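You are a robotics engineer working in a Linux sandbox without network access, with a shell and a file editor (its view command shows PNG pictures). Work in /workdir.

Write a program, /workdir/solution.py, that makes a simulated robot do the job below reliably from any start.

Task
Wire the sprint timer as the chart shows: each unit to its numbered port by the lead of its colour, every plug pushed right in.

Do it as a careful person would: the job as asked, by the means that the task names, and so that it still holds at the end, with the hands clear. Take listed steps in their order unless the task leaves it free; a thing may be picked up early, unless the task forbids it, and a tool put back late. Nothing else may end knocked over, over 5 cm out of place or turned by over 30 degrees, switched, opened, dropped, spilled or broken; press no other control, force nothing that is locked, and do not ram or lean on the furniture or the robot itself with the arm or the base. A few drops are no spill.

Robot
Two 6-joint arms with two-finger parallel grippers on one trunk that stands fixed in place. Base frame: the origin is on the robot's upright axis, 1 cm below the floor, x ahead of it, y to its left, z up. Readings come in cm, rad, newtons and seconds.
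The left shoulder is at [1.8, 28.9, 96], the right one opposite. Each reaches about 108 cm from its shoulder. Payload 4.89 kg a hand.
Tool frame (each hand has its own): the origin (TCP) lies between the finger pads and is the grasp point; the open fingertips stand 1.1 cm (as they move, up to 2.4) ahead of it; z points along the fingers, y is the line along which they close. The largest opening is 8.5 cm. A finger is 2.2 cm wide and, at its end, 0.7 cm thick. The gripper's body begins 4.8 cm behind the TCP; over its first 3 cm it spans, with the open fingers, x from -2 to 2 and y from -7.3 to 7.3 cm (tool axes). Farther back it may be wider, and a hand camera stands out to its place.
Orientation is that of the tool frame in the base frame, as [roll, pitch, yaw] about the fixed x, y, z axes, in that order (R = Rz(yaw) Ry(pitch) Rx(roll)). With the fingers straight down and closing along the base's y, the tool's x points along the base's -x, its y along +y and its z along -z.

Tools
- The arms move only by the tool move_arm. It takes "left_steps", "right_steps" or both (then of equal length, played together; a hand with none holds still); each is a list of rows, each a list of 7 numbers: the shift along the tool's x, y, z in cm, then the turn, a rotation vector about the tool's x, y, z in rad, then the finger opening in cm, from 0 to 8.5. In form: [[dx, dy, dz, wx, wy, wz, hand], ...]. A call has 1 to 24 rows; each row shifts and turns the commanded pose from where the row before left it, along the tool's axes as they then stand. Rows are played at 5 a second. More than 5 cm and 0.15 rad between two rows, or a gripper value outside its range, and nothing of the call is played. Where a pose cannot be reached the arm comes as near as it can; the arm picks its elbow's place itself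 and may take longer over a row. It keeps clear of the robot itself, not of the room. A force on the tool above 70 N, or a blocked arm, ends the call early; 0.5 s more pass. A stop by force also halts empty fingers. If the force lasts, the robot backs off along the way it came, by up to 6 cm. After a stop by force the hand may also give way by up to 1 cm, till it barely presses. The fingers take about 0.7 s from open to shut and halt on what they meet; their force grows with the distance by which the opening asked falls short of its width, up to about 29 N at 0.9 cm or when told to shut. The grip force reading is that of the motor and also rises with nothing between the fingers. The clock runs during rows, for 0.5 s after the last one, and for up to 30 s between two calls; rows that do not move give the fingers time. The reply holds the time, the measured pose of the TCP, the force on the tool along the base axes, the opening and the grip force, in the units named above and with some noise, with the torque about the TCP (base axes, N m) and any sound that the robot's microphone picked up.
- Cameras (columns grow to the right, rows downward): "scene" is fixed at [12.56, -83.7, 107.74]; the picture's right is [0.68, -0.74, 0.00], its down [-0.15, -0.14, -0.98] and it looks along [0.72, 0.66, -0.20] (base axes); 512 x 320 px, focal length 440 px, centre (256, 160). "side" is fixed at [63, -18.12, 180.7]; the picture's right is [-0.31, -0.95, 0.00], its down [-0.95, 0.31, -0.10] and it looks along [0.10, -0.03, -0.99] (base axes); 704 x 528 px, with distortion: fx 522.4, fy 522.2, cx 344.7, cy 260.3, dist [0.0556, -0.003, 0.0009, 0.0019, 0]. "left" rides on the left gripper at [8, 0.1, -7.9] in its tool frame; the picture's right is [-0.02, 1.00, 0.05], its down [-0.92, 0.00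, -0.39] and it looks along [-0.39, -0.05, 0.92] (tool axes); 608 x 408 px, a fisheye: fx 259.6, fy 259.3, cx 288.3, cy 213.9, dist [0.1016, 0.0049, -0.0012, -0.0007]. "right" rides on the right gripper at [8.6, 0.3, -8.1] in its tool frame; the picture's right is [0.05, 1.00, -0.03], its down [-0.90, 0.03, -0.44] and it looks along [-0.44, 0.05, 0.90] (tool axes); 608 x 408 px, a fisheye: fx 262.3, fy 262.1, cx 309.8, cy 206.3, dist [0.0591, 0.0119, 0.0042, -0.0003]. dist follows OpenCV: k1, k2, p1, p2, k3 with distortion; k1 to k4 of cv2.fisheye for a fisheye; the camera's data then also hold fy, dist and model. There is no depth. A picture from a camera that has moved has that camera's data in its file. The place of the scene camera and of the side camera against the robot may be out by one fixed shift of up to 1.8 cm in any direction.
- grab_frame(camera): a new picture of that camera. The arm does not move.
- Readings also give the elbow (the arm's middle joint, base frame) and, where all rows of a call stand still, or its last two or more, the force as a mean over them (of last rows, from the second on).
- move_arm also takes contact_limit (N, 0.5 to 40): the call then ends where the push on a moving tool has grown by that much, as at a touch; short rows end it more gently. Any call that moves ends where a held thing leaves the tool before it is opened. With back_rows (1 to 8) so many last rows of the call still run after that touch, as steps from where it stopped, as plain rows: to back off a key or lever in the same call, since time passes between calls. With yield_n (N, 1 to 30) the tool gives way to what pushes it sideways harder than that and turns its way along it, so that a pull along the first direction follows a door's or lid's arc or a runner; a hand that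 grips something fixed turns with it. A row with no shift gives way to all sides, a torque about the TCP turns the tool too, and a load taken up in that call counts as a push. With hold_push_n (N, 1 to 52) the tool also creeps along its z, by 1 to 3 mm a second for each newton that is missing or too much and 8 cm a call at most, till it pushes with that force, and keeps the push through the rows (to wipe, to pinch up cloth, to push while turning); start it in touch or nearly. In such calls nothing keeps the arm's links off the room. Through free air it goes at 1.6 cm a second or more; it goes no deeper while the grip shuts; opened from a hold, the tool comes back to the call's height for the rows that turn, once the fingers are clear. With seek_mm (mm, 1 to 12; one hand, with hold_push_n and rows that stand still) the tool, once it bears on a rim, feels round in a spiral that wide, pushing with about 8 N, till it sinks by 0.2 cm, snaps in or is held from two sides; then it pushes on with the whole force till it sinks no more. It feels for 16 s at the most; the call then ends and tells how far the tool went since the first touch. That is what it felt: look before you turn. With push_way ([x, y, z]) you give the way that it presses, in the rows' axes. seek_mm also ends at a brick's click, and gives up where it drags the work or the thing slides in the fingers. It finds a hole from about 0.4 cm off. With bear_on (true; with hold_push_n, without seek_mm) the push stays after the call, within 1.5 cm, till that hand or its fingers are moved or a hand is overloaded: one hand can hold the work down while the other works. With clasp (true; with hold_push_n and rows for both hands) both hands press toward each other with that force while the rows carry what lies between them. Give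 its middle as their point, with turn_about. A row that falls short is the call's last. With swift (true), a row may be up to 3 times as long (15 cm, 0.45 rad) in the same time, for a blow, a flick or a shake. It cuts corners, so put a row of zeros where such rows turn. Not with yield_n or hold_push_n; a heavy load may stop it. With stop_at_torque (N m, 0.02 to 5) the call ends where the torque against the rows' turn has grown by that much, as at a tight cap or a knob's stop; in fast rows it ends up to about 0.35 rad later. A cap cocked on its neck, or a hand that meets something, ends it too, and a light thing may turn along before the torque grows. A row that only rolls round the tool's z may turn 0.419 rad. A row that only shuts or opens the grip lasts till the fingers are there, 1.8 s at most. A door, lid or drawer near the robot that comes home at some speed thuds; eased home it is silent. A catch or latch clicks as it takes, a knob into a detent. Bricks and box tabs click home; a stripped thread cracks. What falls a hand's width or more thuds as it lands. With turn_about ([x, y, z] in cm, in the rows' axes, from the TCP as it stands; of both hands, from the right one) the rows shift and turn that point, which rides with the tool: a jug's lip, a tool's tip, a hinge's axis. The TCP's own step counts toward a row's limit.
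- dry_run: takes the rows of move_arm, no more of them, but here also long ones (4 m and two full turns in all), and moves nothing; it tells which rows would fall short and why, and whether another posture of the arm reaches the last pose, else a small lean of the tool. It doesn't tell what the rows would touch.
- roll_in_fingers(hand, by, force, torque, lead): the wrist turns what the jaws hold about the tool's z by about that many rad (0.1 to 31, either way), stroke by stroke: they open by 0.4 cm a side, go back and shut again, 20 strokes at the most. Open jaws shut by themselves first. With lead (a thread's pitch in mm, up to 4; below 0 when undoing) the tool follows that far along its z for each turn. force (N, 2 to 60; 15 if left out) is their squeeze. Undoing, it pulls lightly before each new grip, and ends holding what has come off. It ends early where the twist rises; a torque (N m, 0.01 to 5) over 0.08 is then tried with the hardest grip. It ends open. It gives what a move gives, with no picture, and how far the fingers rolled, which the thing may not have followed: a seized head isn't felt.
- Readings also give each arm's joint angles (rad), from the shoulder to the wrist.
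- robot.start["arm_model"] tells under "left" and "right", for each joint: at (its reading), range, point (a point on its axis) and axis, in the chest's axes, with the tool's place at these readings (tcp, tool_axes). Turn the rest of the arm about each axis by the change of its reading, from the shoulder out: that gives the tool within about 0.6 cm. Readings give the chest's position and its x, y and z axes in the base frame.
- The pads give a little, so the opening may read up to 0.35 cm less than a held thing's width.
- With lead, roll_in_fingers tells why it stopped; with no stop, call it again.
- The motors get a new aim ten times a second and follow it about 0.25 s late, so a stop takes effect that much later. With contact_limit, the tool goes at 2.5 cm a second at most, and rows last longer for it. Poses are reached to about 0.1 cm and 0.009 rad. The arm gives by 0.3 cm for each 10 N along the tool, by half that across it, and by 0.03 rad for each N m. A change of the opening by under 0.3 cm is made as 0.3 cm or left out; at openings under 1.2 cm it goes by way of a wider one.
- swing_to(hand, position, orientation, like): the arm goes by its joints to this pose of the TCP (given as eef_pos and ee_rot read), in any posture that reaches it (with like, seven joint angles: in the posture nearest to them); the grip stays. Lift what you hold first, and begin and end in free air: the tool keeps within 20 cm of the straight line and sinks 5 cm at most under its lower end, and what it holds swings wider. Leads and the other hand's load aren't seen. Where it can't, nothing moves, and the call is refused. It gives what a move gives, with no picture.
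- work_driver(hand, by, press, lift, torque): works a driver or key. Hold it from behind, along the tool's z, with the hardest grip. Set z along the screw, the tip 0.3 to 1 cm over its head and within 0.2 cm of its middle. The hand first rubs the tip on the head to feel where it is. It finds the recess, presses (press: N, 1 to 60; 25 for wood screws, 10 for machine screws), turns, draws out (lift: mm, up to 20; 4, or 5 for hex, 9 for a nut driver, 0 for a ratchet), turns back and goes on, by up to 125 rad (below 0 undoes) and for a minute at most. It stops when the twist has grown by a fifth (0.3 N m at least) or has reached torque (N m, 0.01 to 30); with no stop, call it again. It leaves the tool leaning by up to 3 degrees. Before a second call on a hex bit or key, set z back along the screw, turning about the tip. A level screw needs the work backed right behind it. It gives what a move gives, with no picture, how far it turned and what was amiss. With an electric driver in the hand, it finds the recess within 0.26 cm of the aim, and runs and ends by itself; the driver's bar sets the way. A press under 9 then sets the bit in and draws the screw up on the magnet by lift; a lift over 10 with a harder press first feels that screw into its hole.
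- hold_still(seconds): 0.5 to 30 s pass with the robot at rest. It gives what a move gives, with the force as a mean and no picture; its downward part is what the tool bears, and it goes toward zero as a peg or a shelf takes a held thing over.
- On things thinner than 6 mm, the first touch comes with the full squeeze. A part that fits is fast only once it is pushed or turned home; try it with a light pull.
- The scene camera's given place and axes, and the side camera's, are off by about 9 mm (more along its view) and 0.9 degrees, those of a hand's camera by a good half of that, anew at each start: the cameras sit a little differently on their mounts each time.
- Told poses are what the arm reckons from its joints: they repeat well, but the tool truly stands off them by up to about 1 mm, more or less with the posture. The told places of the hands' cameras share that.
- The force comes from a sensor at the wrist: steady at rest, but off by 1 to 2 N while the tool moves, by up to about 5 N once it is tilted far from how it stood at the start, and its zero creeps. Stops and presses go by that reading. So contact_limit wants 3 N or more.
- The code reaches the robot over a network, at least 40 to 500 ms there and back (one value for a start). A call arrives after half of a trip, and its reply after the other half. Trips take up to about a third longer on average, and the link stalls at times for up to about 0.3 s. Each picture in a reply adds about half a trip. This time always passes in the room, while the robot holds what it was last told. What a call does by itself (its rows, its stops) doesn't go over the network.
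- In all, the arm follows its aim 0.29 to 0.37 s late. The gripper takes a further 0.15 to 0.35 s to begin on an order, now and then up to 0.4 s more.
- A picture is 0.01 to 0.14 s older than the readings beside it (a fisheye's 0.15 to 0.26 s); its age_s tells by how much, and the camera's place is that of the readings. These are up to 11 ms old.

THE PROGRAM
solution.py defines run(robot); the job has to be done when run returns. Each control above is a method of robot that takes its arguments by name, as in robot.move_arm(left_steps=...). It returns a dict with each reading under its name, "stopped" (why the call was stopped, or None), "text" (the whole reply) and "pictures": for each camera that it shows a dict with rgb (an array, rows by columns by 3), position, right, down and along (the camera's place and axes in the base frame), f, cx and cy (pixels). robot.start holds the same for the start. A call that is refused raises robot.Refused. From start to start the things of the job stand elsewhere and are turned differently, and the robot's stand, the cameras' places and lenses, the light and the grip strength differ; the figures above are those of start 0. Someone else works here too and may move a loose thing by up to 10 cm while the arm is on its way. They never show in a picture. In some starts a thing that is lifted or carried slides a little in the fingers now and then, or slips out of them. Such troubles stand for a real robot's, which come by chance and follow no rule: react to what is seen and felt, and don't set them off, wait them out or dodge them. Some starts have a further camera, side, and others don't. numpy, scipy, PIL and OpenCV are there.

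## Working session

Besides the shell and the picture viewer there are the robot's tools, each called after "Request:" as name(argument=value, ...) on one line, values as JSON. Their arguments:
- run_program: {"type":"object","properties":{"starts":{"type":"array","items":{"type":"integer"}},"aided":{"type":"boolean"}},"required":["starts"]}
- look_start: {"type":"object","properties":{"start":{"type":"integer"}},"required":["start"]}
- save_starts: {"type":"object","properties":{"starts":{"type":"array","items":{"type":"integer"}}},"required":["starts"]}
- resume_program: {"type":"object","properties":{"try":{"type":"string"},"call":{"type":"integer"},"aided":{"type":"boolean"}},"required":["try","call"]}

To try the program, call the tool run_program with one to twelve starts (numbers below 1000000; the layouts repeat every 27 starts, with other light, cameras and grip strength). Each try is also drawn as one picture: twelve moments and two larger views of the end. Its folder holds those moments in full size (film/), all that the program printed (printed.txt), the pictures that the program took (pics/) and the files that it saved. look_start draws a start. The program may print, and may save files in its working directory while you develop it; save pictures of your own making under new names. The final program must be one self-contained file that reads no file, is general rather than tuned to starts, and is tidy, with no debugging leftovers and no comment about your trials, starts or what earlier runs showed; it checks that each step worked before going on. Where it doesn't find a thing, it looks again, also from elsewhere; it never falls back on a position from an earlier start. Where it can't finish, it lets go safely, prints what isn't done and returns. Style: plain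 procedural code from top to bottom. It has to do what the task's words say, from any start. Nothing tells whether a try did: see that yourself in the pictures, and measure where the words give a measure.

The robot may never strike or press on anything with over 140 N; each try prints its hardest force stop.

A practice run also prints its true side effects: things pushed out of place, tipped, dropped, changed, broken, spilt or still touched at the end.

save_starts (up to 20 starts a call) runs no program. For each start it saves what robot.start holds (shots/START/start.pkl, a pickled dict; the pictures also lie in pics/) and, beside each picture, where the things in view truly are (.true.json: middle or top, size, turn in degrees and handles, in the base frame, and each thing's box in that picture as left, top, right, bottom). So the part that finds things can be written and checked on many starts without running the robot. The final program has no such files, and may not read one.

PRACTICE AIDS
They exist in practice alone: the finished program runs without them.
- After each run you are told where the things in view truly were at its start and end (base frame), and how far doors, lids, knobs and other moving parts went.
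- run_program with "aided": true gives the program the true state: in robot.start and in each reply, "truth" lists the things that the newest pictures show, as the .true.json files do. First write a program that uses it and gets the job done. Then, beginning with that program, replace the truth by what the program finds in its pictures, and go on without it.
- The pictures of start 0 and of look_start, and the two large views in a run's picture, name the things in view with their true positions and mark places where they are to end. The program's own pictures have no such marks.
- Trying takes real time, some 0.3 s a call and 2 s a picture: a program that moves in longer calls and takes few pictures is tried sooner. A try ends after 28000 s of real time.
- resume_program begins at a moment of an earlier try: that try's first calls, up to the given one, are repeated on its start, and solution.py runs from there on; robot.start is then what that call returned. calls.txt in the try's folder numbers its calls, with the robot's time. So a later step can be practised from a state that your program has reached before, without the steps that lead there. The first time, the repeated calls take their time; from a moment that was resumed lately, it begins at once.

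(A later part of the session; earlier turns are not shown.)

View /workdir/runs/033_start544/film.png

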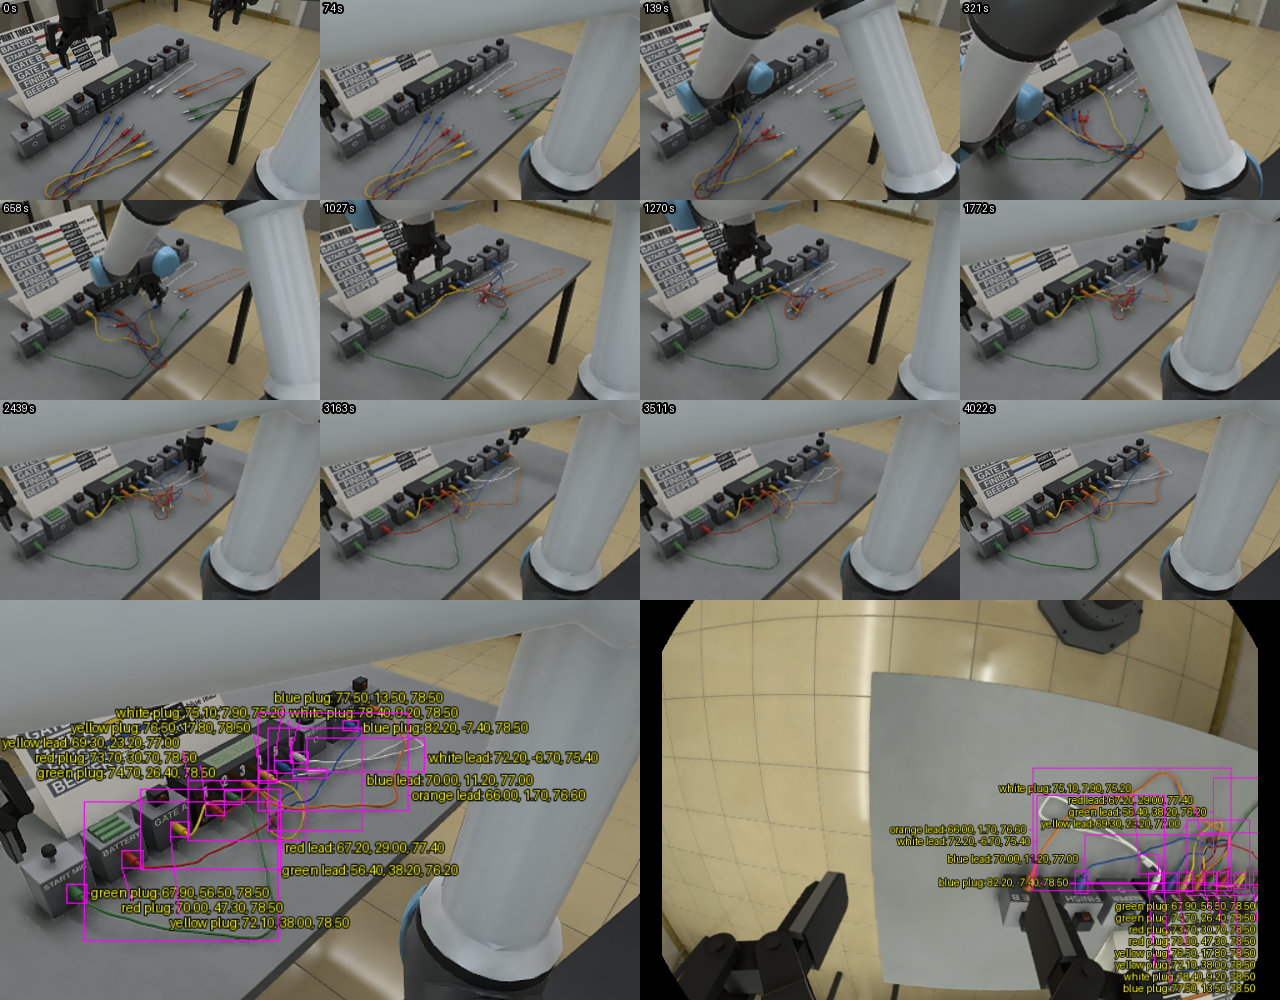

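```bash
cd /workdir && cat src/00_head.py src/10_camera.py src/20_arm.py
```

```text
"""Wire the sprint timer as its chart shows.

The hands' cameras find the row of sockets, are calibrated on it and read the chart. Then each plug is found on the
table, freed from other leads if need be, looked at in the fingers and pushed home. Last, every socket is inspected.

Lengths are in cm. Poses are 4 x 4 matrices in the bench frame: its origin is on the table under the middle of the row
of sockets, x points into the sockets, y along the row to the left and z up.
"""
import functools
import itertools

import cv2
import numpy as np
from scipy import ndimage
from scipy.optimize import least_squares, linear_sum_assignment
from scipy.spatial.distance import cdist
from scipy.spatial.transform import Rotation

HANDS = ("left", "right")
SIDE = {"left": 1, "right": -1}
OTHER = {"left": "right", "right": "left"}
X, Y, Z = np.eye(3)
DEG = np.pi / 180

# The leads, with their hues in degrees, and the sizes of the row of timer and units.
HUES = {"red": 0, "orange": 21, "yellow": 47, "green": 125, "blue": -137, "white": None}
LEADS = len(HUES)
CORD_LENGTH = 56.0
SOCKET_HEIGHT = 4.0
ROW_HEIGHT, ROW_TOP, ROW_END = 8.5, 12.5, 41.5
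RING_RADII = (0.4, 0.8)
TABLE_EDGE = -32.0

# A plug, along its axis from the middle of its barrel.
BARREL_END, BEVEL, PIN_END, SLEEVE_END = 1.5, 1.39, 4.5, -2.5
BARREL_RADIUS, CORD_RADIUS = 0.73, 0.25

# A cell of the table's maps in cm; the height of a row and the length of a line of the flattened chart in pixels.
CELL = 0.1
ROW, BAR = 40, 120

# Where the left hand goes: x, y, z, then any heading and tilt in degrees. The right hand mirrors it.
TRAVEL_HEIGHT, CARRY_HEIGHT = 15.5, 10.0
PARKING = np.array([-20.0, 52.0, 30.0])
SEARCH_PLACES = ((-3, 16, 20), (4, 20, 20), (-10, 16, 18), (0, 26, 22), (2, 15, 22), (-6, 22, 20))
SURVEY_POSES = ((-6, 28, 12, 0, 35), (-10, 18, 10, 0, 0), (-12, 14, 12, -55, 10),
                (-12, 8, 12, 55, 10), (-6, 6, 12, 0, 35), (-12, 2, 15, 0, 50))
CHART_POSES = ((4, 0, 25, 0, 60), (2, 7, 27, -12, 55), (-2, 3, 24, -5, 65), (6, 10, 28, -20, 50))
OVERVIEW_POSES = ((-14, 19, 25, 0, 0), (-16, 26, 27, 0, 0), (-20, 15, 24, 0, 10))

# Grips: places along a plug, and the hand's angles in degrees, each with the best first.
BARREL_GRIPS = (-0.3, -0.7, 0.1)
OTHER_GRIPS = (2.9, 3.6, 4.3, -3.0)
SEATING_GRIPS = (-0.9, -2.8)
GRIP_TILTS = (12, 20, 28, 0, -15)
GRIP_LEANS = (0, 8, -8, 15, -15, 22, -22, 27, -27)
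GRIP_TURNS = (0, 8, -8, 14, -14)
GRIP_OPENING, WIDE_OPEN, FINGERTIP = 3.0, 8.5, 2.42

# Forces in newtons, the arm's give in cm a newton, and the gaps at which a plug is pushed again and isn't home.
PULL_LIMIT, PUSH_LIMIT = 8.0, 50.0
ARM_GIVE = 0.025
DOUBTFUL_GAP, OPEN_GAP = 0.07, 0.16

# Setbacks before a lead is put off, and how often it is come back to.
PATIENCE, ROUNDS = 5, 5


# ---------------------------------------------------------------- geometry and cameras

def frame(rotation, position):
    pose = np.eye(4)
    pose[:3, :3] = rotation
    pose[:3, 3] = position
    return pose


def shifted(pose, shift):
    return frame(pose[:3, :3], pose[:3, 3] + shift)


def apply(pose, points):
    return np.asarray(points, float) @ pose[:3, :3].T + pose[:3, 3]


def unit(vector):
    return np.asarray(vector, float) / (np.linalg.norm(vector, axis=-1, keepdims=True) + 1e-12)


def wrap(angle):
    return (angle + np.pi) % (2 * np.pi) - np.pi


def flat(angle):
    return np.array([np.cos(angle), np.sin(angle), 0.0])


def project(view, points):
    """Pixels of points in a hand camera's fisheye picture."""
    x, y, z = np.moveaxis((points - view["pose"][:3, 3]) @ view["pose"][:3, :3], -1, 0)
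    radius = np.hypot(x, y) + 1e-9
    angle = np.arctan2(radius, z)
    scale = angle * np.polyval([*view["dist"][3::-1], 1.0], angle * angle) / radius
    return np.stack([view["f"] * x * scale + view["cx"], view["fy"] * y * scale + view["cy"]], -1)


def rays(view, pixels):
    pixels = np.asarray(pixels, float)
    x = (pixels[..., 0] - view["cx"]) / view["f"]
    y = (pixels[..., 1] - view["cy"]) / view["fy"]
    radius = np.hypot(x, y) + 1e-9
    angles = np.linspace(0, 1.5, 600)
    angle = np.interp(radius, angles * np.polyval([*view["dist"][3::-1], 1.0], angles ** 2), angles)
    local = np.stack([x / radius * np.sin(angle), y / radius * np.sin(angle), np.cos(angle)], -1)
    return local @ view["pose"][:3, :3].T


def on_plane(view, pixels, point, normal):
    ways = rays(view, pixels)
    eye = view["pose"][:3, 3]
    return eye + ways * (np.dot(point - eye, normal) / (ways @ normal))[..., None]


def grid(corner, column_step, row_step, columns, rows):
    across, down = np.meshgrid(np.arange(columns), np.arange(rows))
    return corner + across[..., None] * np.asarray(column_step) + down[..., None] * np.asarray(row_step)


def sample(view, layer, points):
    """The values that a layer of the picture has at a two-dimensional array of points."""
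    pixels = project(view, points).astype(np.float32)
    return cv2.remap(view[layer], pixels[..., 0], pixels[..., 1], cv2.INTER_LINEAR)


def make_view(picture, hand):
    axes = np.array([picture["right"], picture["down"], picture["along"]], float).T
    told = frame(Rotation.from_matrix(axes).as_matrix(), picture["position"])
    rgb = np.ascontiguousarray(picture["rgb"])
    view = {key: picture[key] for key in ("f", "fy", "cx", "cy", "dist")}
    view.update(hand=hand, told=told, pose=told, rgb=rgb, grey=rgb.mean(2, dtype=np.float32))
    return view


def gripper_boxes(opening):
    """The corners of boxes, in the tool frame, that together hold the gripper and its camera."""
    half, tip = opening / 2, np.interp(opening, (3.0, 5.0, 8.5), (FINGERTIP, 2.1, 1.1))
    boxes = [((-1.1, 1.1), (half, half + 0.7), (tip - 0.7, tip)),
             ((-1.1, 1.1), (half, half + 1.3), (tip - 3.8, tip - 0.7)),
             ((-1.4, 1.4), (half, half + 2.2), (tip - 5.0, tip - 3.8)),
             ((-2.0, 2.0), (half, half + 4.0), (tip - 7.0, tip - 5.0)),
             ((-2.0, 2.0), (0.0, 7.3), (-9.0, tip - 7.0)),
             ((-5.5, 4.0), (0.0, 4.5), (-20.0, -8.5)),
             ((4.0, 9.8), (0.0, 2.5), (-12.5, -8.5))]
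    corners = np.array([list(itertools.product(*box)) for box in boxes])
    return np.concatenate([corners, corners * [1, -1, 1]])


def clear_part(view, tool, opening):
    """One where the picture shows the room, zero on the gripper and outside the lens's circle."""
    hidden = np.zeros(view["grey"].shape, np.uint8)
    for corners in gripper_boxes(opening):
        if corners[:, 2].max() > -8:
            cv2.fillConvexPoly(hidden, cv2.convexHull(project(view, apply(tool, corners)).astype(np.int32)), 1)
    rows, columns = np.indices(hidden.shape)
    hidden[np.hypot(columns - view["cx"], rows - view["cy"]) > 1.12 * view["f"]] = 1
    return 1 - cv2.dilate(hidden, np.ones((9, 9), np.uint8)).astype(np.float32)


def tint(rgb, ground):
    """How much redder and how much greener colours are than a neutral ground."""
    ratio = rgb / (ground + np.float32(1))
    return ratio[..., 0] - ratio[..., 1:].mean(-1), 0.866 * (ratio[..., 1] - ratio[..., 2])


def peaks(score, least, size):
    """Local maxima of a score map as (column, row, score), best first, to a part of a cell."""
    top = (score >= cv2.dilate(score, np.ones((size, size), np.uint8))) & (score > least)
    top[[0, -1], :] = top[:, [0, -1]] = False
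    found = []
    for row, column in zip(*np.nonzero(top)):
        offsets = [0.5 * (a - c) / min(a - 2 * b + c, -1e-9)
                   for a, b, c in (score[row, column - 1:column + 2], score[row - 1:row + 2, column])]
        found.append((column + offsets[0], row + offsets[1], score[row, column]))
    return sorted(found, key=lambda peak: -peak[2])


# ---------------------------------------------------------------- arms

def hand_pose(position, heading, tilt=0.0, lean=0.0):
    """Fingers down with the camera behind them, tilted forward and leaned about the heading."""
    turn = Rotation.from_euler("ZXY", [heading, lean, -tilt]).as_matrix()
    return frame(turn @ np.diag([-1.0, 1.0, -1.0]), position)


def hand_angles(pose):
    heading, lean, back = Rotation.from_matrix(pose[:3, :3] @ np.diag([-1.0, 1.0, -1.0])).as_euler("ZXY")
    return np.array([heading, -back, lean])


def reading(job, hand, name):
    return np.array(job["reply"][f"{hand}_{name}"], float)


def measured(job, hand):
    turn = Rotation.from_euler("xyz", reading(job, hand, "ee_rot")).as_matrix()
    return job["to_bench"][hand] @ frame(turn, reading(job, hand, "eef_pos"))


def force(job, hand):
    return job["to_bench"][hand][:3, :3] @ reading(job, hand, "ft_force")


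def forward(job, hand, joints):
    """The tool's pose at these joint angles, with each joint's place and axis."""
    model = job["robot"].start["arm_model"][hand]
    points, axes = np.array(model["point"]), np.array(model["axis"])
    turns = Rotation.from_rotvec(axes * (joints - model["at"])[:, None]).as_matrix()
    rotation, origin = np.eye(3), np.array(job["robot"].start["chest position"], float)
    for index, turn in enumerate(turns):
        place = origin + rotation @ points[index]
        axes[index] = rotation @ axes[index]
        rotation = rotation @ turn
        origin = place - rotation @ points[index]
        points[index] = place
    return frame(rotation @ np.array(model["tool_axes"]).T, origin + rotation @ model["tcp"]), points, axes


def solve_arm(job, hand, pose):
    """Joint angles that reach the pose in the arm's first posture, well off its limits, or None."""
    model = job["robot"].start["arm_model"][hand]
    low, high = np.array(model["range"]).T
    low, high = low + [0.1, 0.1, 0, 0.25, 0.1, 0.1, -9], high - [0.1, 0.1, 0, 0.25, 0.1, 0.1, -9]
    joints = np.array(model["at"], float)
    pose = np.linalg.solve(job["to_bench"][hand], pose)
    for _ in range(30):
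        now, points, axes = forward(job, hand, joints)
        error = np.r_[(pose[:3, 3] - now[:3, 3]) / 30,
                      Rotation.from_matrix(pose[:3, :3] @ now[:3, :3].T).as_rotvec()]
        if np.abs(error).max() < 0.002:
            joints[6] = wrap(joints[6])
            return joints if abs(joints[6]) < model["range"][6][1] - 0.04 else None
        slopes = np.r_[np.cross(axes, now[:3, 3] - points).T / 30, axes.T]
        step = slopes.T @ np.linalg.solve(slopes @ slopes.T + 1e-3 * np.eye(6), error)
        joints = np.clip(joints + step * min(1.0, 0.6 / np.abs(step).max()), low, high)
    return None


def rows_through(pose, goals, opening, step):
    rows = []
    for goal in goals:
        turn = Rotation.from_matrix(pose[:3, :3].T @ goal[:3, :3]).as_rotvec()
        shift = goal[:3, 3] - pose[:3, 3]
        count = int(np.ceil(max(0.5, np.linalg.norm(shift) / step, np.linalg.norm(turn) / 0.145)))
        for index in range(count):
            axes = pose[:3, :3] @ Rotation.from_rotvec(turn * index / count).as_matrix()
            rows.append([float(value) for value in (*(axes.T @ shift / count), *(turn / count), opening)])
        pose = goal
    return rows


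def miss(job, hand, pose):
    """How far the tool stands from a pose, in cm, a turn counting as the way of a point 12 cm out."""
    error = np.linalg.solve(pose, measured(job, hand))
    return max(np.linalg.norm(error[:3, 3]), 12 * Rotation.from_matrix(error[:3, :3]).magnitude())


def move(job, hand, *goals, step=4.5, pressing=False, **options):
    """Go straight through the goals. True if the hand was not stopped and came near the last."""
    rows = rows_through(job["aim"][hand], goals, job["opening"][hand], step)
    for first in range(0, len(rows), 24):
        job["reply"] = job["robot"].move_arm(**{f"{hand}_steps": rows[first:first + 24]}, **options)
        job["snaps"] += "heard: snap" in job["reply"]["text"]
        if job["reply"]["stopped"]:
            job["aim"][hand] = measured(job, hand)
            return False
    off = 0.0 if pressing else miss(job, hand, goals[-1])
    job["aim"][hand] = goals[-1] if off < 0.3 else measured(job, hand)
    return off < 1.2


def settle(job, hand, pose):
    """Take out what is left of the way to a pose in free air."""
    for _ in range(2):
        if miss(job, hand, pose) > 0.12:
            job["aim"][hand] = measured(job, hand)
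            move(job, hand, pose, step=0.5)


def rest(job):
    job["reply"] = job["robot"].hold_still(seconds=0.5)


def grip(job, hand, opening):
    job["opening"][hand] = opening
    move(job, hand, job["aim"][hand], pressing=True)
    return float(reading(job, hand, "grip_width"))


def raised(pose, height):
    return shifted(pose, max(0.0, height - pose[2, 3]) * Z)


def within_reach(job, hand, pose):
    """The pose, drawn toward the robot as far as is needed for the arm to reach it."""
    inward = unit((job["to_bench"][hand][:3, 3] - pose[:3, 3]) * [1, 1, 0])
    for distance in (0, 3, 6, 10, 14):
        if solve_arm(job, hand, shifted(pose, distance * inward)) is not None:
            return shifted(pose, distance * inward)
    return pose


def way_over(job, hand, goal, height, lateness=1):
    """Poses that rise to a height, cross there and sink to the goal, turning the way the wrist can."""
    start = job["aim"][hand]
    first, last = hand_angles(start), hand_angles(goal)
    joints = solve_arm(job, hand, goal)
    swing = 0.0
    if joints is not None:
        upright = np.array(job["robot"].start["arm_model"][hand]["axis"])[:, 2]
        swing = (upright * (joints - reading(job, hand, "joint angles")))[[0, 6]].sum()
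    last[0] = first[0] + swing + wrap(last[0] - first[0] - swing)
    up, over = (raised(pose, height)[:3, 3] for pose in (start, goal))
    count = int(max(np.linalg.norm(over - up) / 4.4, np.linalg.norm(last - first) / 0.135)) + 2
    way = [hand_pose(up + part * (over - up), *(first + part ** lateness * (last - first)))
           for part in np.linspace(0, 1, count)]
    return [within_reach(job, hand, pose) for pose in way] + [goal]


@functools.cache
def gripper_points(opening):
    parts = np.array(list(itertools.product(np.linspace(0, 1, 5), repeat=3)))
    return np.concatenate([box[0] + parts * (box[7] - box[0]) for box in gripper_boxes(opening)])


def collides(job, pose, opening):
    """Whether the gripper would meet the timer, the units or the plugs that are in them."""
    x, y, z = apply(pose, gripper_points(opening)).T
    hits = (np.abs(y) < ROW_END + 0.5) & ((x > -0.1) & (z < ROW_HEIGHT + 0.4) | (x > 1.5) & (z < ROW_TOP))
    for index in job["plugged"]:
        hits |= (x > -4.2) & (np.abs(y - job["sockets"][index, 1]) < 1.0) & (z < SOCKET_HEIGHT + 1.0)
    return hits.any()


def ease(job, hand, way, distance):
    """Give a taut cord some slack: move level along a way, if there is room."""
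    pose = shifted(job["aim"][hand], distance * unit(way * [1, 1, 0]))
    if not collides(job, pose, GRIP_OPENING):
        move(job, hand, pose, contact_limit=2 * PULL_LIMIT)


def give_way(job, hand):
    """Slacken a cord that has caught on a finger: follow its pull, or else move toward the sockets."""
    ease(job, hand, force(job, hand) - np.sign(job["aim"][hand][0, 3] + 4) * X, 4.0)


def travel(job, hand, goal):
    """Go to a pose by way of free air. A hand that may have a cord on it goes by feel."""
    if hand not in job["near_cords"]:
        return move(job, hand, *way_over(job, hand, goal, TRAVEL_HEIGHT))
    for attempt in range(PATIENCE):
        move(job, hand, *way_over(job, hand, goal, TRAVEL_HEIGHT + 3 * attempt)[:-1], contact_limit=PULL_LIMIT)
        if not job["reply"]["stopped"]:
            return miss(job, hand, goal) < 0.3 or move(job, hand, goal, contact_limit=PULL_LIMIT)
        give_way(job, hand)
    return False


def look(job, hand):
    """A picture from a hand at rest, placed by that camera's calibrated mount."""
    rest(job)
    view = make_view(job["robot"].grab_frame(camera=hand)["pictures"][hand], hand)
    view["pose"] = job["to_bench"][hand] @ view["told"] @ job["mount"][hand]
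    view["tool"] = measured(job, hand)
    view["opening"] = float(reading(job, hand, "grip_width"))
    view["clear"] = clear_part(view, view["tool"], view["opening"])
    return view


def begin(robot):
    job = {"robot": robot, "reply": robot.start, "palette": {}, "plugged": {}, "home": set(), "grips": [], "snaps": 0}
    job["setbacks"], job["near_cords"] = dict.fromkeys(HUES, 0), set()
    job["to_bench"] = {hand: np.eye(4) for hand in HANDS}
    job["aim"] = {hand: measured(job, hand) for hand in HANDS}
    job["opening"] = {hand: WIDE_OPEN for hand in HANDS}
    job["mount"] = {hand: np.eye(4) for hand in HANDS}
    return job


def change_frame(job, hand, origin):
    """Reckon this hand's poses from now on in the frame that has this pose."""
    job["to_bench"][hand] = np.linalg.solve(origin, job["to_bench"][hand])
    job["aim"][hand] = np.linalg.solve(origin, job["aim"][hand])
```

```bash
cd /workdir && cat src/50_plugs.py src/60_grip.py
```

```text
# ---------------------------------------------------------------- finding the plugs

def table_colour(view):
    points = grid(np.array([-3.0, 55.0, 0.0]), -Y, -X, 110, 26)
    seen = sample(view, "clear", points) > 0.9
    return np.median(sample(view, "rgb", points)[seen] if seen.sum() > 20 else view["rgb"].reshape(-1, 3), axis=0)


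def from_above(view, points):
    """Maps of a level grid of points: hue, its strength, whiteness, bare table and the detail seen."""
    seen = (sample(view, "clear", points) > 0.9) & (points[..., 0] < -0.2)
    picture, neutral = sample(view, "rgb", points), table_colour(view)
    picture = picture[tuple(ndimage.distance_transform_edt(~seen, return_indices=True)[1])]
    ground = cv2.medianBlur(picture, 61)
    grey = (ground / neutral).mean(2, keepdims=True) * neutral
    colour, ground_colour = np.array(tint(picture, grey)), np.array(tint(ground, grey))
    strength = np.minimum(np.hypot(*colour), np.hypot(*(colour - ground_colour)))
    table = cv2.morphologyEx(np.uint8(np.hypot(*ground_colour) < 0.12), cv2.MORPH_OPEN, np.ones((41, 81), np.uint8)) > 0
    light = cv2.GaussianBlur(np.float32((picture / neutral).min(2)), (0, 0), 0.7) + 0.01
    beside = cv2.morphologyEx(light, cv2.MORPH_OPEN, cv2.getStructuringElement(cv2.MORPH_ELLIPSE, (23, 23)))
    paleness = light / (grey[..., 0] / neutral[0] + 0.01)
    strength, white = strength / np.maximum(paleness, 1) ** 2, np.minimum(paleness - 0.97, light / beside - 1.08)
    sight = points - view["pose"][:3, 3]
    return {"hue": np.arctan2(colour[1], colour[0]), "strength": strength * seen, "table": seen & table,
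            "white": np.maximum(white, 0) * (seen & table & (strength < 0.15)),
            "detail": seen * -sight[..., 2] / np.linalg.norm(sight, axis=2) ** 3}


def colour_strengths(top, shift):
    """For each colour a map of how strongly it shows, for a camera whose hues are shifted so."""
    named = [name for name in HUES if HUES[name] is not None]
    apart = np.abs([wrap(top["hue"] - shift - HUES[name] * DEG) for name in named])
    nearest = np.where(apart.min(0) < 30 * DEG, apart.argmin(0), -1)
    maps = {name: np.float32(top["strength"] * (nearest == index)) for index, name in enumerate(named)}
    return dict(maps, white=np.float32(top["white"]))


def make_palette(top):
    """How a camera shows the leads: the shift of its hues, and each colour's strength on a barrel."""
    vivid = top["hue"][top["strength"] > 0.3]
    shifts = np.arange(-14, 14.1, 0.5) * DEG
    fits = [sum(np.sqrt(np.exp(-(wrap(vivid - hue * DEG - shift) / (6 * DEG)) ** 2).sum())
                for hue in HUES.values() if hue is not None) for shift in shifts]
    palette = {"shift": shifts[np.argmax(fits)]}
    for colour, strength in colour_strengths(top, palette["shift"]).items():
        palette[colour] = max(0.2, cv2.medianBlur(cv2.erode(strength, np.ones((5, 5), np.uint8)), 5).max())
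    palette["white"] *= 0.6
    return palette


def colour_layers(top, palette):
    """For each colour a map of how surely its lead covers each place."""
    return {colour: np.clip(2 * strength / palette[colour] - 0.4, 0, 1)
            for colour, strength in colour_strengths(top, palette["shift"]).items()}


@functools.cache
def plug_pattern(degrees):
    """Weights that sum to one on a plug of this heading: a barrel, nothing round it, a cord behind."""
    points = grid(3.5 * (X + Y), -CELL * Y, -CELL * X, 71, 71)
    along, aside = points @ flat(degrees * DEG), np.abs(points @ flat((degrees + 90) * DEG))

    def strip(back, front, half):
        return np.clip(np.minimum(np.minimum(along - back, front - along), half - aside) / 0.15 + 0.5, 0, 1)

    barrel, cord = strip(-BARREL_END, BARREL_END, BARREL_RADIUS), strip(-3.3, -BARREL_END, CORD_RADIUS)
    around = strip(-2.3, 2.2, 1.3) * (1 - barrel) * (1 - strip(-3.3, 0, 0.5))
    pin = strip(BARREL_END + 0.2, 3.3, 0.4)
    return np.float32(sum(weight * part / part.sum()
                          for weight, part in ((0.85, barrel), (0.15, cord), (-0.8, around), (-0.1, pin))))


def cord_behind(layer, corner, place, heading):
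    """How surely the colour goes on behind a plug, farther than a pin would."""
    ways = np.array([flat(heading + turn) for turn in np.arange(-40, 41) * DEG])
    cells = (corner - place + np.arange(5.0, 8.0, 0.5)[:, None, None] * ways) / CELL
    return ndimage.map_coordinates(layer, [cells[..., 0], cells[..., 1]], order=1).max(1).mean()


def find_plugs(layer, corner):
    """The plugs in a colour's map, best first, each with its barrel's middle and its heading."""
    padded, plugs = np.pad(layer, 50), []
    for column, row, _ in peaks(cv2.GaussianBlur(layer, (0, 0), 5), 0.4, 15)[:8]:
        column, row = int(column), int(row)
        patch = padded[row:row + 101, column:column + 101]
        scores = {degrees: cv2.matchTemplate(patch, plug_pattern(degrees), cv2.TM_CCORR)
                  for degrees in range(0, 360, 3)}
        best = max(scores, key=lambda degrees: scores[degrees].max())
        for degrees in (best, (best + 180) % 360):
            for across, down, score in peaks(scores[degrees], 0.4, 9)[:1]:
                place = corner - CELL * ((row + down - 15) * X + (column + across - 15) * Y)
                score += 0.15 * cord_behind(layer, corner, place, degrees * DEG)
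                plugs.append({"place": place, "heading": wrap(degrees * DEG), "score": float(score)})
    plugs.sort(key=lambda plug: -plug["score"])
    return [plug for index, plug in enumerate(plugs) if plug["score"] > 0.55
            and all(np.linalg.norm(plug["place"] - better["place"]) > 1.3 for better in plugs[:index])]


def pin_end(plug):
    return plug["place"] + PIN_END * flat(plug["heading"])


def scan(job, views, corner, columns, rows):
    """What the views show of a part of the table: the leads' maps and the plugs that lie there."""
    points = grid(corner, -CELL * Y, -CELL * X, columns, rows)
    tops = [from_above(view, points) for view in views]
    for view, top in zip(views, tops):
        if view["hand"] not in job["palette"]:
            job["palette"][view["hand"]] = make_palette(top)
    best = np.argmax([top["detail"] for top in tops], axis=0)
    each = [colour_layers(top, job["palette"][view["hand"]]) for view, top in zip(views, tops)]
    layers = {colour: np.choose(best, [layer[colour] for layer in each]) for colour in HUES}
    plugs = [dict(plug, colour=colour) for colour in HUES for plug in find_plugs(layers[colour], corner)
             if pin_end(plug)[0] < 1]
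    for (index, colour), view in itertools.product(job["plugged"].items(), views):
        shown = on_plane(view, project(view, job["sockets"][index] - (BARREL_END + 0.5) * X), corner, Z)
        plugs = [plug for plug in plugs if plug["colour"] != colour or np.linalg.norm(plug["place"] - shown) > 2.5]
    bare = np.choose(best, [top["table"] for top in tops])
    return {"points": points, "layers": layers, "plugs": plugs, "table": bare}


def overview(job, variant):
    """Scan the whole table with both hands' cameras."""
    x, y, z, heading, tilt = OVERVIEW_POSES[variant]
    for hand in sorted(HANDS, key=lambda hand: job["aim"][hand][2, 3]):
        job["opening"][hand] = WIDE_OPEN
        go_near(job, hand, np.array([x, y * SIDE[hand], z]), heading * SIDE[hand], tilt)
    return scan(job, [look(job, hand) for hand in HANDS], np.array([0.0, 62.0, BARREL_RADIUS]), 1240, 400)


def close_look(job, hand, plug):
    """Scan the table round a plug from straight above it; None if the hand can't get there."""
    park(job, OTHER[hand])
    for turn, tilt in itertools.product((0, 20, -20, 60, -60, 120, -120), (0, 15)):
        heading = plug["heading"] + turn * DEG
        pose = hand_pose(np.r_[plug["place"][:2], TRAVEL_HEIGHT] + 6 * flat(heading), heading, tilt * DEG)
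        if solve_arm(job, hand, pose) is not None and travel(job, hand, pose):
            return scan(job, [look(job, hand)], plug["place"] + 12 * (X + Y), 240, 240)
    return None


def lead_points(table, colour):
    """Points all along a lead, without specks that only look like it."""
    labels = ndimage.label((table["layers"][colour] > 0.3) & table["table"] & (table["points"][..., 0] > TABLE_EDGE))[0]
    sizes = np.bincount(labels.ravel(), table["points"][..., 0].ravel() > TABLE_EDGE + 4 * (colour == "white"))
    return table["points"][(labels > 0) & (sizes[labels] > 150)][::10]


def may_fall(job, table, colour):
    """Whether a lead reaches the table's edge with no socket to hold it."""
    return colour not in job["plugged"].values() and (lead_points(table, colour)[:, 0] < TABLE_EDGE + 3).any()


def follow_cord(table, colour, start, heading, length, width):
    """Trace a cord from near a place, a cm at a time. Gives the spots where it shows, each with its distance."""
    layer, corner = cv2.GaussianBlur(table["layers"][colour], (0, 0), 1.5), table["points"][0, 0]
    paths = (start + np.outer(np.arange(-width, width, 0.2), flat(heading + np.pi / 2)))[:, None]
    headings, gains = np.full(len(paths), heading), np.zeros((len(paths), 1))
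    for _ in range(length):
        parents, turns = (each.ravel() for each in np.meshgrid(np.arange(len(paths)), np.linspace(-0.7, 0.7, 9)))
        headings = headings[parents] + turns
        ends = paths[parents, -1] + np.outer(np.cos(headings), X) + np.outer(np.sin(headings), Y)
        shown = np.tanh(2.5 * ndimage.map_coordinates(layer, (corner - ends).T[:2] / CELL, order=1))
        fresh = np.linalg.norm(paths[parents] - ends[:, None], axis=2).min(1) > 0.7
        gains = np.c_[gains[parents], shown * fresh - turns ** 2 - 0.3]
        order = np.argsort(-gains.sum(1))
        distinct = np.unique(np.round(np.c_[ends, 2 * headings][order] / 0.4), axis=0, return_index=True)[1]
        keep = order[np.sort(distinct)[:400]]
        paths, headings, gains = np.hstack([paths[parents], ends[:, None]])[keep], headings[keep], gains[keep]
    ways = np.gradient(paths[0], axis=0)
    return [{"place": paths[0, step], "heading": np.arctan2(way[1], way[0]), "colour": colour, "distance": step}
            for step in range(np.argmax(np.cumsum(gains[0]))) for way in (ways[step], -ways[step])
            if gains[0, step] > 0.1 and paths[0, step, 0] > TABLE_EDGE + 2]


def outer_cord(table, colour):
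    """The spots where a cord shows, traced every way from its place farthest from the row."""
    points = lead_points(table, colour)
    points = points[((cdist(points, points) < 6).sum(1) > 30) & (points[:, 0] > TABLE_EDGE + 4)]
    return [spot for start in points[np.argsort(points[:, 0])[:1]] for heading in (-90, 0, 90)
            for spot in follow_cord(table, colour, start, heading * DEG, 20, 0.5) if spot["distance"] > 0]


def barrel_outline(radius):
    """Points on the outline of a barrel of this radius, as it is seen from behind and above."""
    return np.array([(along, radius * np.sin(angle), radius * np.cos(angle))
                     for along, angles in ((BEVEL, np.arange(5, 70, 8)), (-BEVEL, np.arange(85, 145, 7)))
                     for angle in np.r_[angles, -angles] * DEG])


def colour_shade(job, view, colour):
    """How strongly each pixel shows a lead's colour."""
    rgb, neutral = cv2.GaussianBlur(np.float32(view["rgb"]), (0, 0), 0.6), table_colour(view)
    if HUES[colour] is None:
        return np.float32(np.maximum((rgb / neutral).min(2) - 0.3, 0))
    red, green = tint(rgb, neutral)
    palette = job["palette"][view["hand"]]
    off = wrap(np.arctan2(green, red) - HUES[colour] * DEG - palette["shift"])
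    return np.float32(np.hypot(red, green) * (np.abs(off) < 0.6) / palette[colour])


def cord_on_pin(job, views, held):
    """Whether every view shows a band of some lead's colour across the held plug's pin."""
    points = grid(np.array([BARREL_END + 0.6, -0.5, 0.5]), 0.1 * Y, 0.1 * X, 11, 21)
    bands = [[np.percentile(sample(dict(view, shade=colour_shade(job, view, colour)), "shade",
                                   apply(view["tool"] @ held, points)), 20, axis=1).max()
              for view in views] for colour in HUES]
    return np.min(bands, axis=1).max() > 0.4


def fit_barrel(job, views, poses, colour, middle, spans):
    """How a barrel is slid, raised and pitched from its pose in each view, and how well they bear that out."""
    for view in views:
        view["shade"] = colour_shade(job, view, colour)
    for scale in (1.0, 0.2):
        trials = middle + scale * np.array(spans) * list(itertools.product(np.linspace(-1, 1, 25), repeat=3))
        turns = Rotation.from_rotvec(np.outer(-trials[:, 2], Y)).as_matrix()
        shifts = np.outer(trials[:, 0], X) + np.outer(trials[:, 1], Z)
        outlines = [barrel_outline(BARREL_RADIUS + extra) @ turns.transpose(0, 2, 1) + shifts[:, None]
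                    for extra in (-0.07, 0.07)]
        inner, outer = (np.min([sample(view, "shade", apply(pose, outline)) for view, pose in zip(views, poses)], 0)
                        for outline in outlines)
        support = np.tanh(4 * (inner - outer)).mean(1)
        best = np.argmax(support - 0.03 * np.log1p((trials / (0.1, 0.15, 0.07)) ** 2).sum(1))
        middle = trials[best]
    return frame(turns[best], shifts[best]), support[best]


# ---------------------------------------------------------------- taking a plug

def plug_frame(place, heading):
    return frame(Rotation.from_rotvec(heading * Z).as_matrix(), place)


def grasp_pose(place, heading, tilt, lean, clearance):
    """The pose with the fingers either side of a place and their lowest corner just off the table."""
    pose = hand_pose(place, heading, tilt, lean)
    tips = apply(pose, list(itertools.product((-1.1, 1.1), (-1.35, 1.35), [FINGERTIP])))
    return shifted(pose, pose[:3, 2] * (clearance - tips[:, 2].min()) / pose[2, 2])


def clutter(table, plug):
    """The places, along and aside from a plug, where something else lies or where nothing was seen."""
    points = table["points"]
    local = apply(np.linalg.inv(plug_frame(plug["place"], plug["heading"])), points)
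    along, aside = local[..., 0], np.abs(local[..., 1])
    own = (aside < 1.05) & (along < 2.0)
    taken = np.zeros(along.shape, bool)
    for colour, layer in table["layers"].items():
        mine = own & (colour == plug["colour"])
        mine |= (aside < 0.6) & (np.abs(along - 3.1) < 1.8) & (colour in ("white", plug["colour"]))
        taken |= ndimage.binary_opening((layer > 0.5) & ~mine, np.ones((3, 3)))
    for other in table["plugs"]:
        if other is not plug and other["score"] > 0.7:
            pin = apply(np.linalg.inv(plug_frame(other["place"], other["heading"])), points)
            taken |= (np.abs(pin[..., 0] - 3.0) < 1.6) & (np.abs(pin[..., 1]) < 0.5)
            taken |= (np.abs(pin[..., 0]) < 1.8) & (np.abs(pin[..., 1]) < 1.1)
    return local[taken & (np.abs(along) < 7) & (aside < 4)][:, :2]


def socket_pose(job, index, held, gap):
    """The tool's pose that has a held plug in line with a socket, so far short of home."""
    return frame(np.eye(3), job["sockets"][index] - (BARREL_END + gap) * X) @ np.linalg.inv(held)


def held_plug(pose, place):
    """How a level plug sits in the tool once the fingers have closed on it and centred it."""
    along = unit(np.cross(Y, pose[2, :3]))
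    return frame(np.array([along, Y, np.cross(along, Y)]).T, apply(np.linalg.inv(pose), place) * [1, 0, 1])


def earlier_grips(job, thing):
    """The places along a plug or cord at which it was gripped before without leaving this spot."""
    return [offset for colour, place, offset in job["grips"]
            if colour == thing["colour"] and np.linalg.norm(place - thing["place"]) < 2.5]


def grip_options(job, table, thing, offsets):
    """Ways to grip a plug or a cord, cheapest first. A firm one is good for plugging in."""
    along, aside = clutter(table, thing).T
    across, options = along[np.abs(aside) < 1.1], []
    allowance = 0.06 + 0.3 * max(0, job["setbacks"][thing["colour"]] - 2)
    for offset, narrow in itertools.product(offsets, (0.0, 0.8)):
        on_barrel = offset in BARREL_GRIPS
        opening = GRIP_OPENING - narrow - 0.7 * (offset in OTHER_GRIPS)
        covered = ((np.abs(along - offset) < 1.25) & (np.abs(aside) < opening / 2 + 0.85)).sum() * CELL ** 2
        ahead, behind = (((across > back) & (across < front)).sum() > 8
                         for back, front in ((offset, PIN_END), (-2.0, offset)))
        draw = 5.0 if behind and offset > BARREL_END else -4.0 * ahead
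        repeats = sum(abs(offset - earlier) < 1.5 for earlier in earlier_grips(job, thing))
        base = 20 * covered + 0.5 * narrow + 0.6 * abs(offset - offsets[0]) + 2 * (offset < -2) + 6 * repeats
        for tilt, lean, turn in itertools.product(GRIP_TILTS, GRIP_LEANS, GRIP_TURNS):
            if abs(lean) > 22 and (tilt or not on_barrel):
                continue
            firm = on_barrel and covered < allowance and 0 < tilt < 32 - 1.3 * abs(lean) - abs(turn) / 10
            cost = base + 10 * (not firm) + abs(tilt - 12 * firm) / 16 + (lean / 12) ** 2 + abs(turn) / 4
            clearance = max(0.0, 0.2 + 0.25 * (on_barrel and covered > 0.06) - 0.01 * abs(lean))
            options.append({"cost": cost, "firm": firm, "offset": offset, "opening": opening,
                            "angles": (turn, tilt, lean), "draw": draw, "clearance": clearance})
    return sorted(options, key=lambda option: option["cost"])


def reaches_socket(job, hand, index, pose, place):
    """Whether a hand that takes a plug at a place with this pose can push it home in a socket."""
    return solve_arm(job, hand, socket_pose(job, index, held_plug(pose, place), -1.5)) is not None


def plan_grip(job, table, thing, hands, index=None):
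    """The best way to grip a plug that is to go into a socket, or else a cord; None if there is none."""
    best, reaches = None, {}
    for option in grip_options(job, table, thing, (0.0,) if index is None else BARREL_GRIPS + OTHER_GRIPS):
        if best and best["cost"] <= option["cost"]:
            break
        turn, tilt, lean = np.array(option["angles"]) * DEG
        pose = grasp_pose(thing["place"] + option["offset"] * flat(thing["heading"]), thing["heading"] + turn,
                          tilt, lean, option["clearance"])
        if any(collides(job, each, option["opening"]) for each in (pose, backed_off(pose))):
            continue
        for hand in hands:
            if (hand, option["angles"]) not in reaches:
                reaches[hand, option["angles"]] = solve_arm(job, hand, pose) is not None
            if reaches[hand, option["angles"]]:
                home = option["firm"] and reaches_socket(job, hand, index, pose, thing["place"])
                cost = option["cost"] + 11 * (option["firm"] and not home)
                if best is None or cost < best["cost"]:
                    best = dict(option, hand=hand, pose=pose, firm=home, cost=cost, thing=thing, index=index)
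    return best


def hands_for(job, place):
    """Both hands, first the one on whose side a place lies."""
    return HANDS if apply(np.linalg.inv(job["to_bench"]["left"]), place)[1] > 0 else HANDS[::-1]


def backed_off(pose):
    return shifted(pose, -3 * pose[:3, 2])


def let_go(job, hand, opening=GRIP_OPENING):
    """Open and rise, giving way to a cord that clings to a finger till it drops off."""
    grip(job, hand, opening)
    move(job, hand, backed_off(job["aim"][hand]), contact_limit=2 * PULL_LIMIT)
    for _ in range(PATIENCE):
        if move(job, hand, within_reach(job, hand, raised(job["aim"][hand], TRAVEL_HEIGHT)), contact_limit=5):
            return
        give_way(job, hand)


def take(job, hand, pose, opening):
    """Come down to a pose and close. Gives the width held, or zero if the way was blocked."""
    job["opening"][hand] = opening
    job["near_cords"].add(hand)
    if not travel(job, hand, backed_off(pose)):
        return 0.0
    settle(job, hand, backed_off(pose))
    move(job, hand, pose, step=0.4, contact_limit=6)
    return grip(job, hand, 0.0) if miss(job, hand, pose) < 1.4 else 0.0


def can_plug_from(job, index, place, heading):
    """Whether one hand could both take a plug that lay so and push it into the socket."""
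    poses = [grasp_pose(place, heading, tilt * DEG, 0.0, 0.2) for tilt in GRIP_TILTS[:2]]
    return any(reaches_socket(job, hand, index, pose, place) and solve_arm(job, hand, pose) is not None
               for hand in HANDS for pose in poses)


def free_place(job, table, plan, held):
    """The tool's pose that lays a held plug down nearby, clear of other leads and with its cord trailing."""
    plug, socket = plan["thing"], job["sockets"][plan["index"]]
    others = np.max([layer for colour, layer in table["layers"].items() if colour != plug["colour"]], axis=0) > 0.5
    own = (table["layers"][plug["colour"]] > 0.5) & (np.linalg.norm(table["points"] - plug["place"], axis=2) > 5)
    room = ndimage.distance_transform_edt(table["table"] & ~others & ~own)[::15, ::15].ravel() * CELL
    places = table["points"][::15, ::15].reshape(-1, 3)
    trail = places - plug["place"] + 8 * flat(plug["heading"])
    headings = np.arctan2(trail[:, 1], trail[:, 0])
    zone = np.interp(places[:, 0], (TABLE_EDGE, -21, -14, -10, 0), (16, 1.5, 0, 0, 10))
    cost = (np.maximum(0, (3.5 if plan["early"] else 4.5) - room) ** 2
            + zone * (6 if may_fall(job, table, plug["colour"]) else 1)
            + 0.2 * np.abs(np.linalg.norm(places - plug["place"], axis=1) - 8)
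            + 1.5 * np.abs(wrap(headings - plug["heading"])) + 2 * np.maximum(0, np.abs(headings) - 2.2)
            + 0.05 * np.abs(places[:, 1] - socket[1]) + 2 * np.maximum(0, 10 - np.linalg.norm(trail, axis=1)))
    for other, along in itertools.product(table["plugs"], (0.0, 3.0)):
        goes_next = (other["colour"] == plug["colour"]) != plan["early"]
        if goes_next and other["score"] > 0.7 and np.linalg.norm(other["place"] - plug["place"]) > 2:
            apart = places - other["place"] - along * flat(other["heading"])
            behind = np.clip((apart * unit(trail)).sum(1), -PIN_END, np.linalg.norm(trail, axis=1))
            cost += 2 * (np.linalg.norm(apart - behind[:, None] * unit(trail), axis=1) < 2)
    for colour, place, _ in job["grips"]:
        cost += 3 * (colour == plug["colour"]) * (np.linalg.norm(places - place, axis=1) < 4)
    for index, colour in job["plugged"].items():
        if colour == plug["colour"]:
            cost += np.maximum(0, np.linalg.norm(places - job["sockets"][index], axis=1) - 0.85 * CORD_LENGTH)
    for handy in (True, False):
        for best in np.argsort(cost)[:400]:
            pose = plug_frame(places[best] + 0.2 * Z, headings[best]) @ np.linalg.inv(held)
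            if collides(job, pose, GRIP_OPENING) or solve_arm(job, plan["hand"], pose) is None:
                continue
            if not handy or can_plug_from(job, plan["index"], places[best] - 3 * flat(headings[best]), headings[best]):
                return pose
    return plan["pose"]


def draw_out(job, plan):
    """Slide the held plug lengthwise from under what lies across it."""
    hand = plan["hand"]
    for part in (1.0, 0.6):
        pose = shifted(job["aim"][hand], part * plan["draw"] * flat(plan["thing"]["heading"]) + 0.7 * Z)
        if plan["draw"] and not collides(job, pose, 2 * BARREL_RADIUS) and solve_arm(job, hand, pose) is not None:
            move(job, hand, shifted(job["aim"][hand], 0.5 * Z), pose, contact_limit=PULL_LIMIT)
            return


def set_down(job, hand, height):
    """Lower the hand to a height, as far as there is room, and let go."""
    pose = job["aim"][hand]
    while pose[2, 3] > height + 0.4 and not collides(job, shifted(pose, -0.4 * Z), GRIP_OPENING):
        pose = shifted(pose, -0.4 * Z)
    if pose is not job["aim"][hand]:
        move(job, hand, pose, contact_limit=5)
    let_go(job, hand)


def drag(job, plan, way):
    """Carry a lead along a way; if it snags, go back a little. True if it came all the way."""
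    hand = plan["hand"]
    if move(job, hand, *way, contact_limit=PULL_LIMIT + min(job["setbacks"][plan["thing"]["colour"]] / 2, PULL_LIMIT)):
        return True
    back = (plan["pose"] - job["aim"][hand])[:3, 3]
    ease(job, hand, back, min(3.0, np.linalg.norm(back[:2])))
    return False


def lay_down(job, table, plan, held):
    """Put the held plug where it can be gripped well."""
    hand, pose = plan["hand"], free_place(job, table, plan, held)
    for height in (pose[2, 3] + 2.5, CARRY_HEIGHT):
        way = way_over(job, hand, pose, height)
        if not any(collides(job, each, 2 * BARREL_RADIUS) for each in way):
            break
    drag(job, plan, way)
    set_down(job, hand, pose[2, 3])


def best_cord_grip(job, table, spots, hands, distance):
    """The plan for the best grip on a cord, near a distance along it; None if there is none."""
    best = None
    for spot in sorted(spots, key=lambda spot: abs(spot["distance"] - distance)):
        extra = 0.6 * abs(spot["distance"] - distance)
        if best and best["cost"] < extra + 10:
            break
        plan = plan_grip(job, table, spot, hands or hands_for(job, spot["place"]))
        if plan:
            plan["cost"] += extra + abs(spot["heading"]) + (plan["angles"][2] / 5) ** 2
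            best = plan if best is None or plan["cost"] < best["cost"] else best
    return best


def pulling_way(job, table, plan, plug, anchors):
    """Where the hand takes a held cord: along the table away from its plug, or up and over to fetch an unseen one."""
    spot, start = plan["thing"], plan["pose"][:3, 3]
    if plug or not (anchors or may_fall(job, table, spot["colour"])):
        away = spot["place"] - (plug["place"] if plug else lead_points(table, spot["colour"]).mean(0))
        end = np.minimum(start + 9 * unit(away), [-14 - np.linalg.norm(away) / 2, ROW_END, np.inf])
        return [start + Z, np.maximum(end, [TABLE_EDGE + 6, -ROW_END, 0.0]) + Z]
    out = anchors[0] + np.interp(spot["distance"], (25, 40), (-6, -14)) * X if anchors else start * Y - 10 * X
    side = np.sign(out[1]) * (-1) ** (job["setbacks"][spot["colour"]] // 2)
    return [start + 4 * Z, out + 25 * Z, out + [-3.0, 20 * side, CARRY_HEIGHT]]


def pull_cord(job, table, colour, plug):
    """Bring out by its cord a plug that can't be gripped, or else one that is hidden or hangs off the table."""
    anchors = [job["sockets"][index] * Y + BARREL_RADIUS * Z
               for index, name in job["plugged"].items() if name == colour]
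    spots = []
    if plug:
        sleeve = plug["place"] + SLEEVE_END * flat(plug["heading"])
        spots = follow_cord(table, colour, sleeve, plug["heading"] + np.pi, 34, 0.3)
    elif anchors:
        spots = follow_cord(table, colour, anchors[0] - 2 * X, np.pi, 54, 3.0)
        spots = [spot for spot in spots if spot["distance"] > 15]
    plan = (best_cord_grip(job, table, spots, None, 3 if plug else 48)
            or best_cord_grip(job, table, outer_cord(table, colour), None, 0))
    if plan is None:
        return False
    hand, spot = plan["hand"], plan["thing"]
    job["grips"].append((colour, spot["place"], 0.0))
    near = close_look(job, hand, spot)
    if near:
        spots = follow_cord(near, colour, spot["place"] - 3 * flat(spot["heading"]), spot["heading"], 7, 1.2)
        plan = best_cord_grip(job, near, spots, [hand], 3) or plan
    if take(job, hand, plan["pose"], plan["opening"]) > 0.1:
        for place in pulling_way(job, table, plan, plug, anchors):
            drag(job, plan, [within_reach(job, hand, frame(plan["pose"][:3, :3], place))])
    set_down(job, hand, plan["pose"][2, 3] + 0.5)
    return True
```

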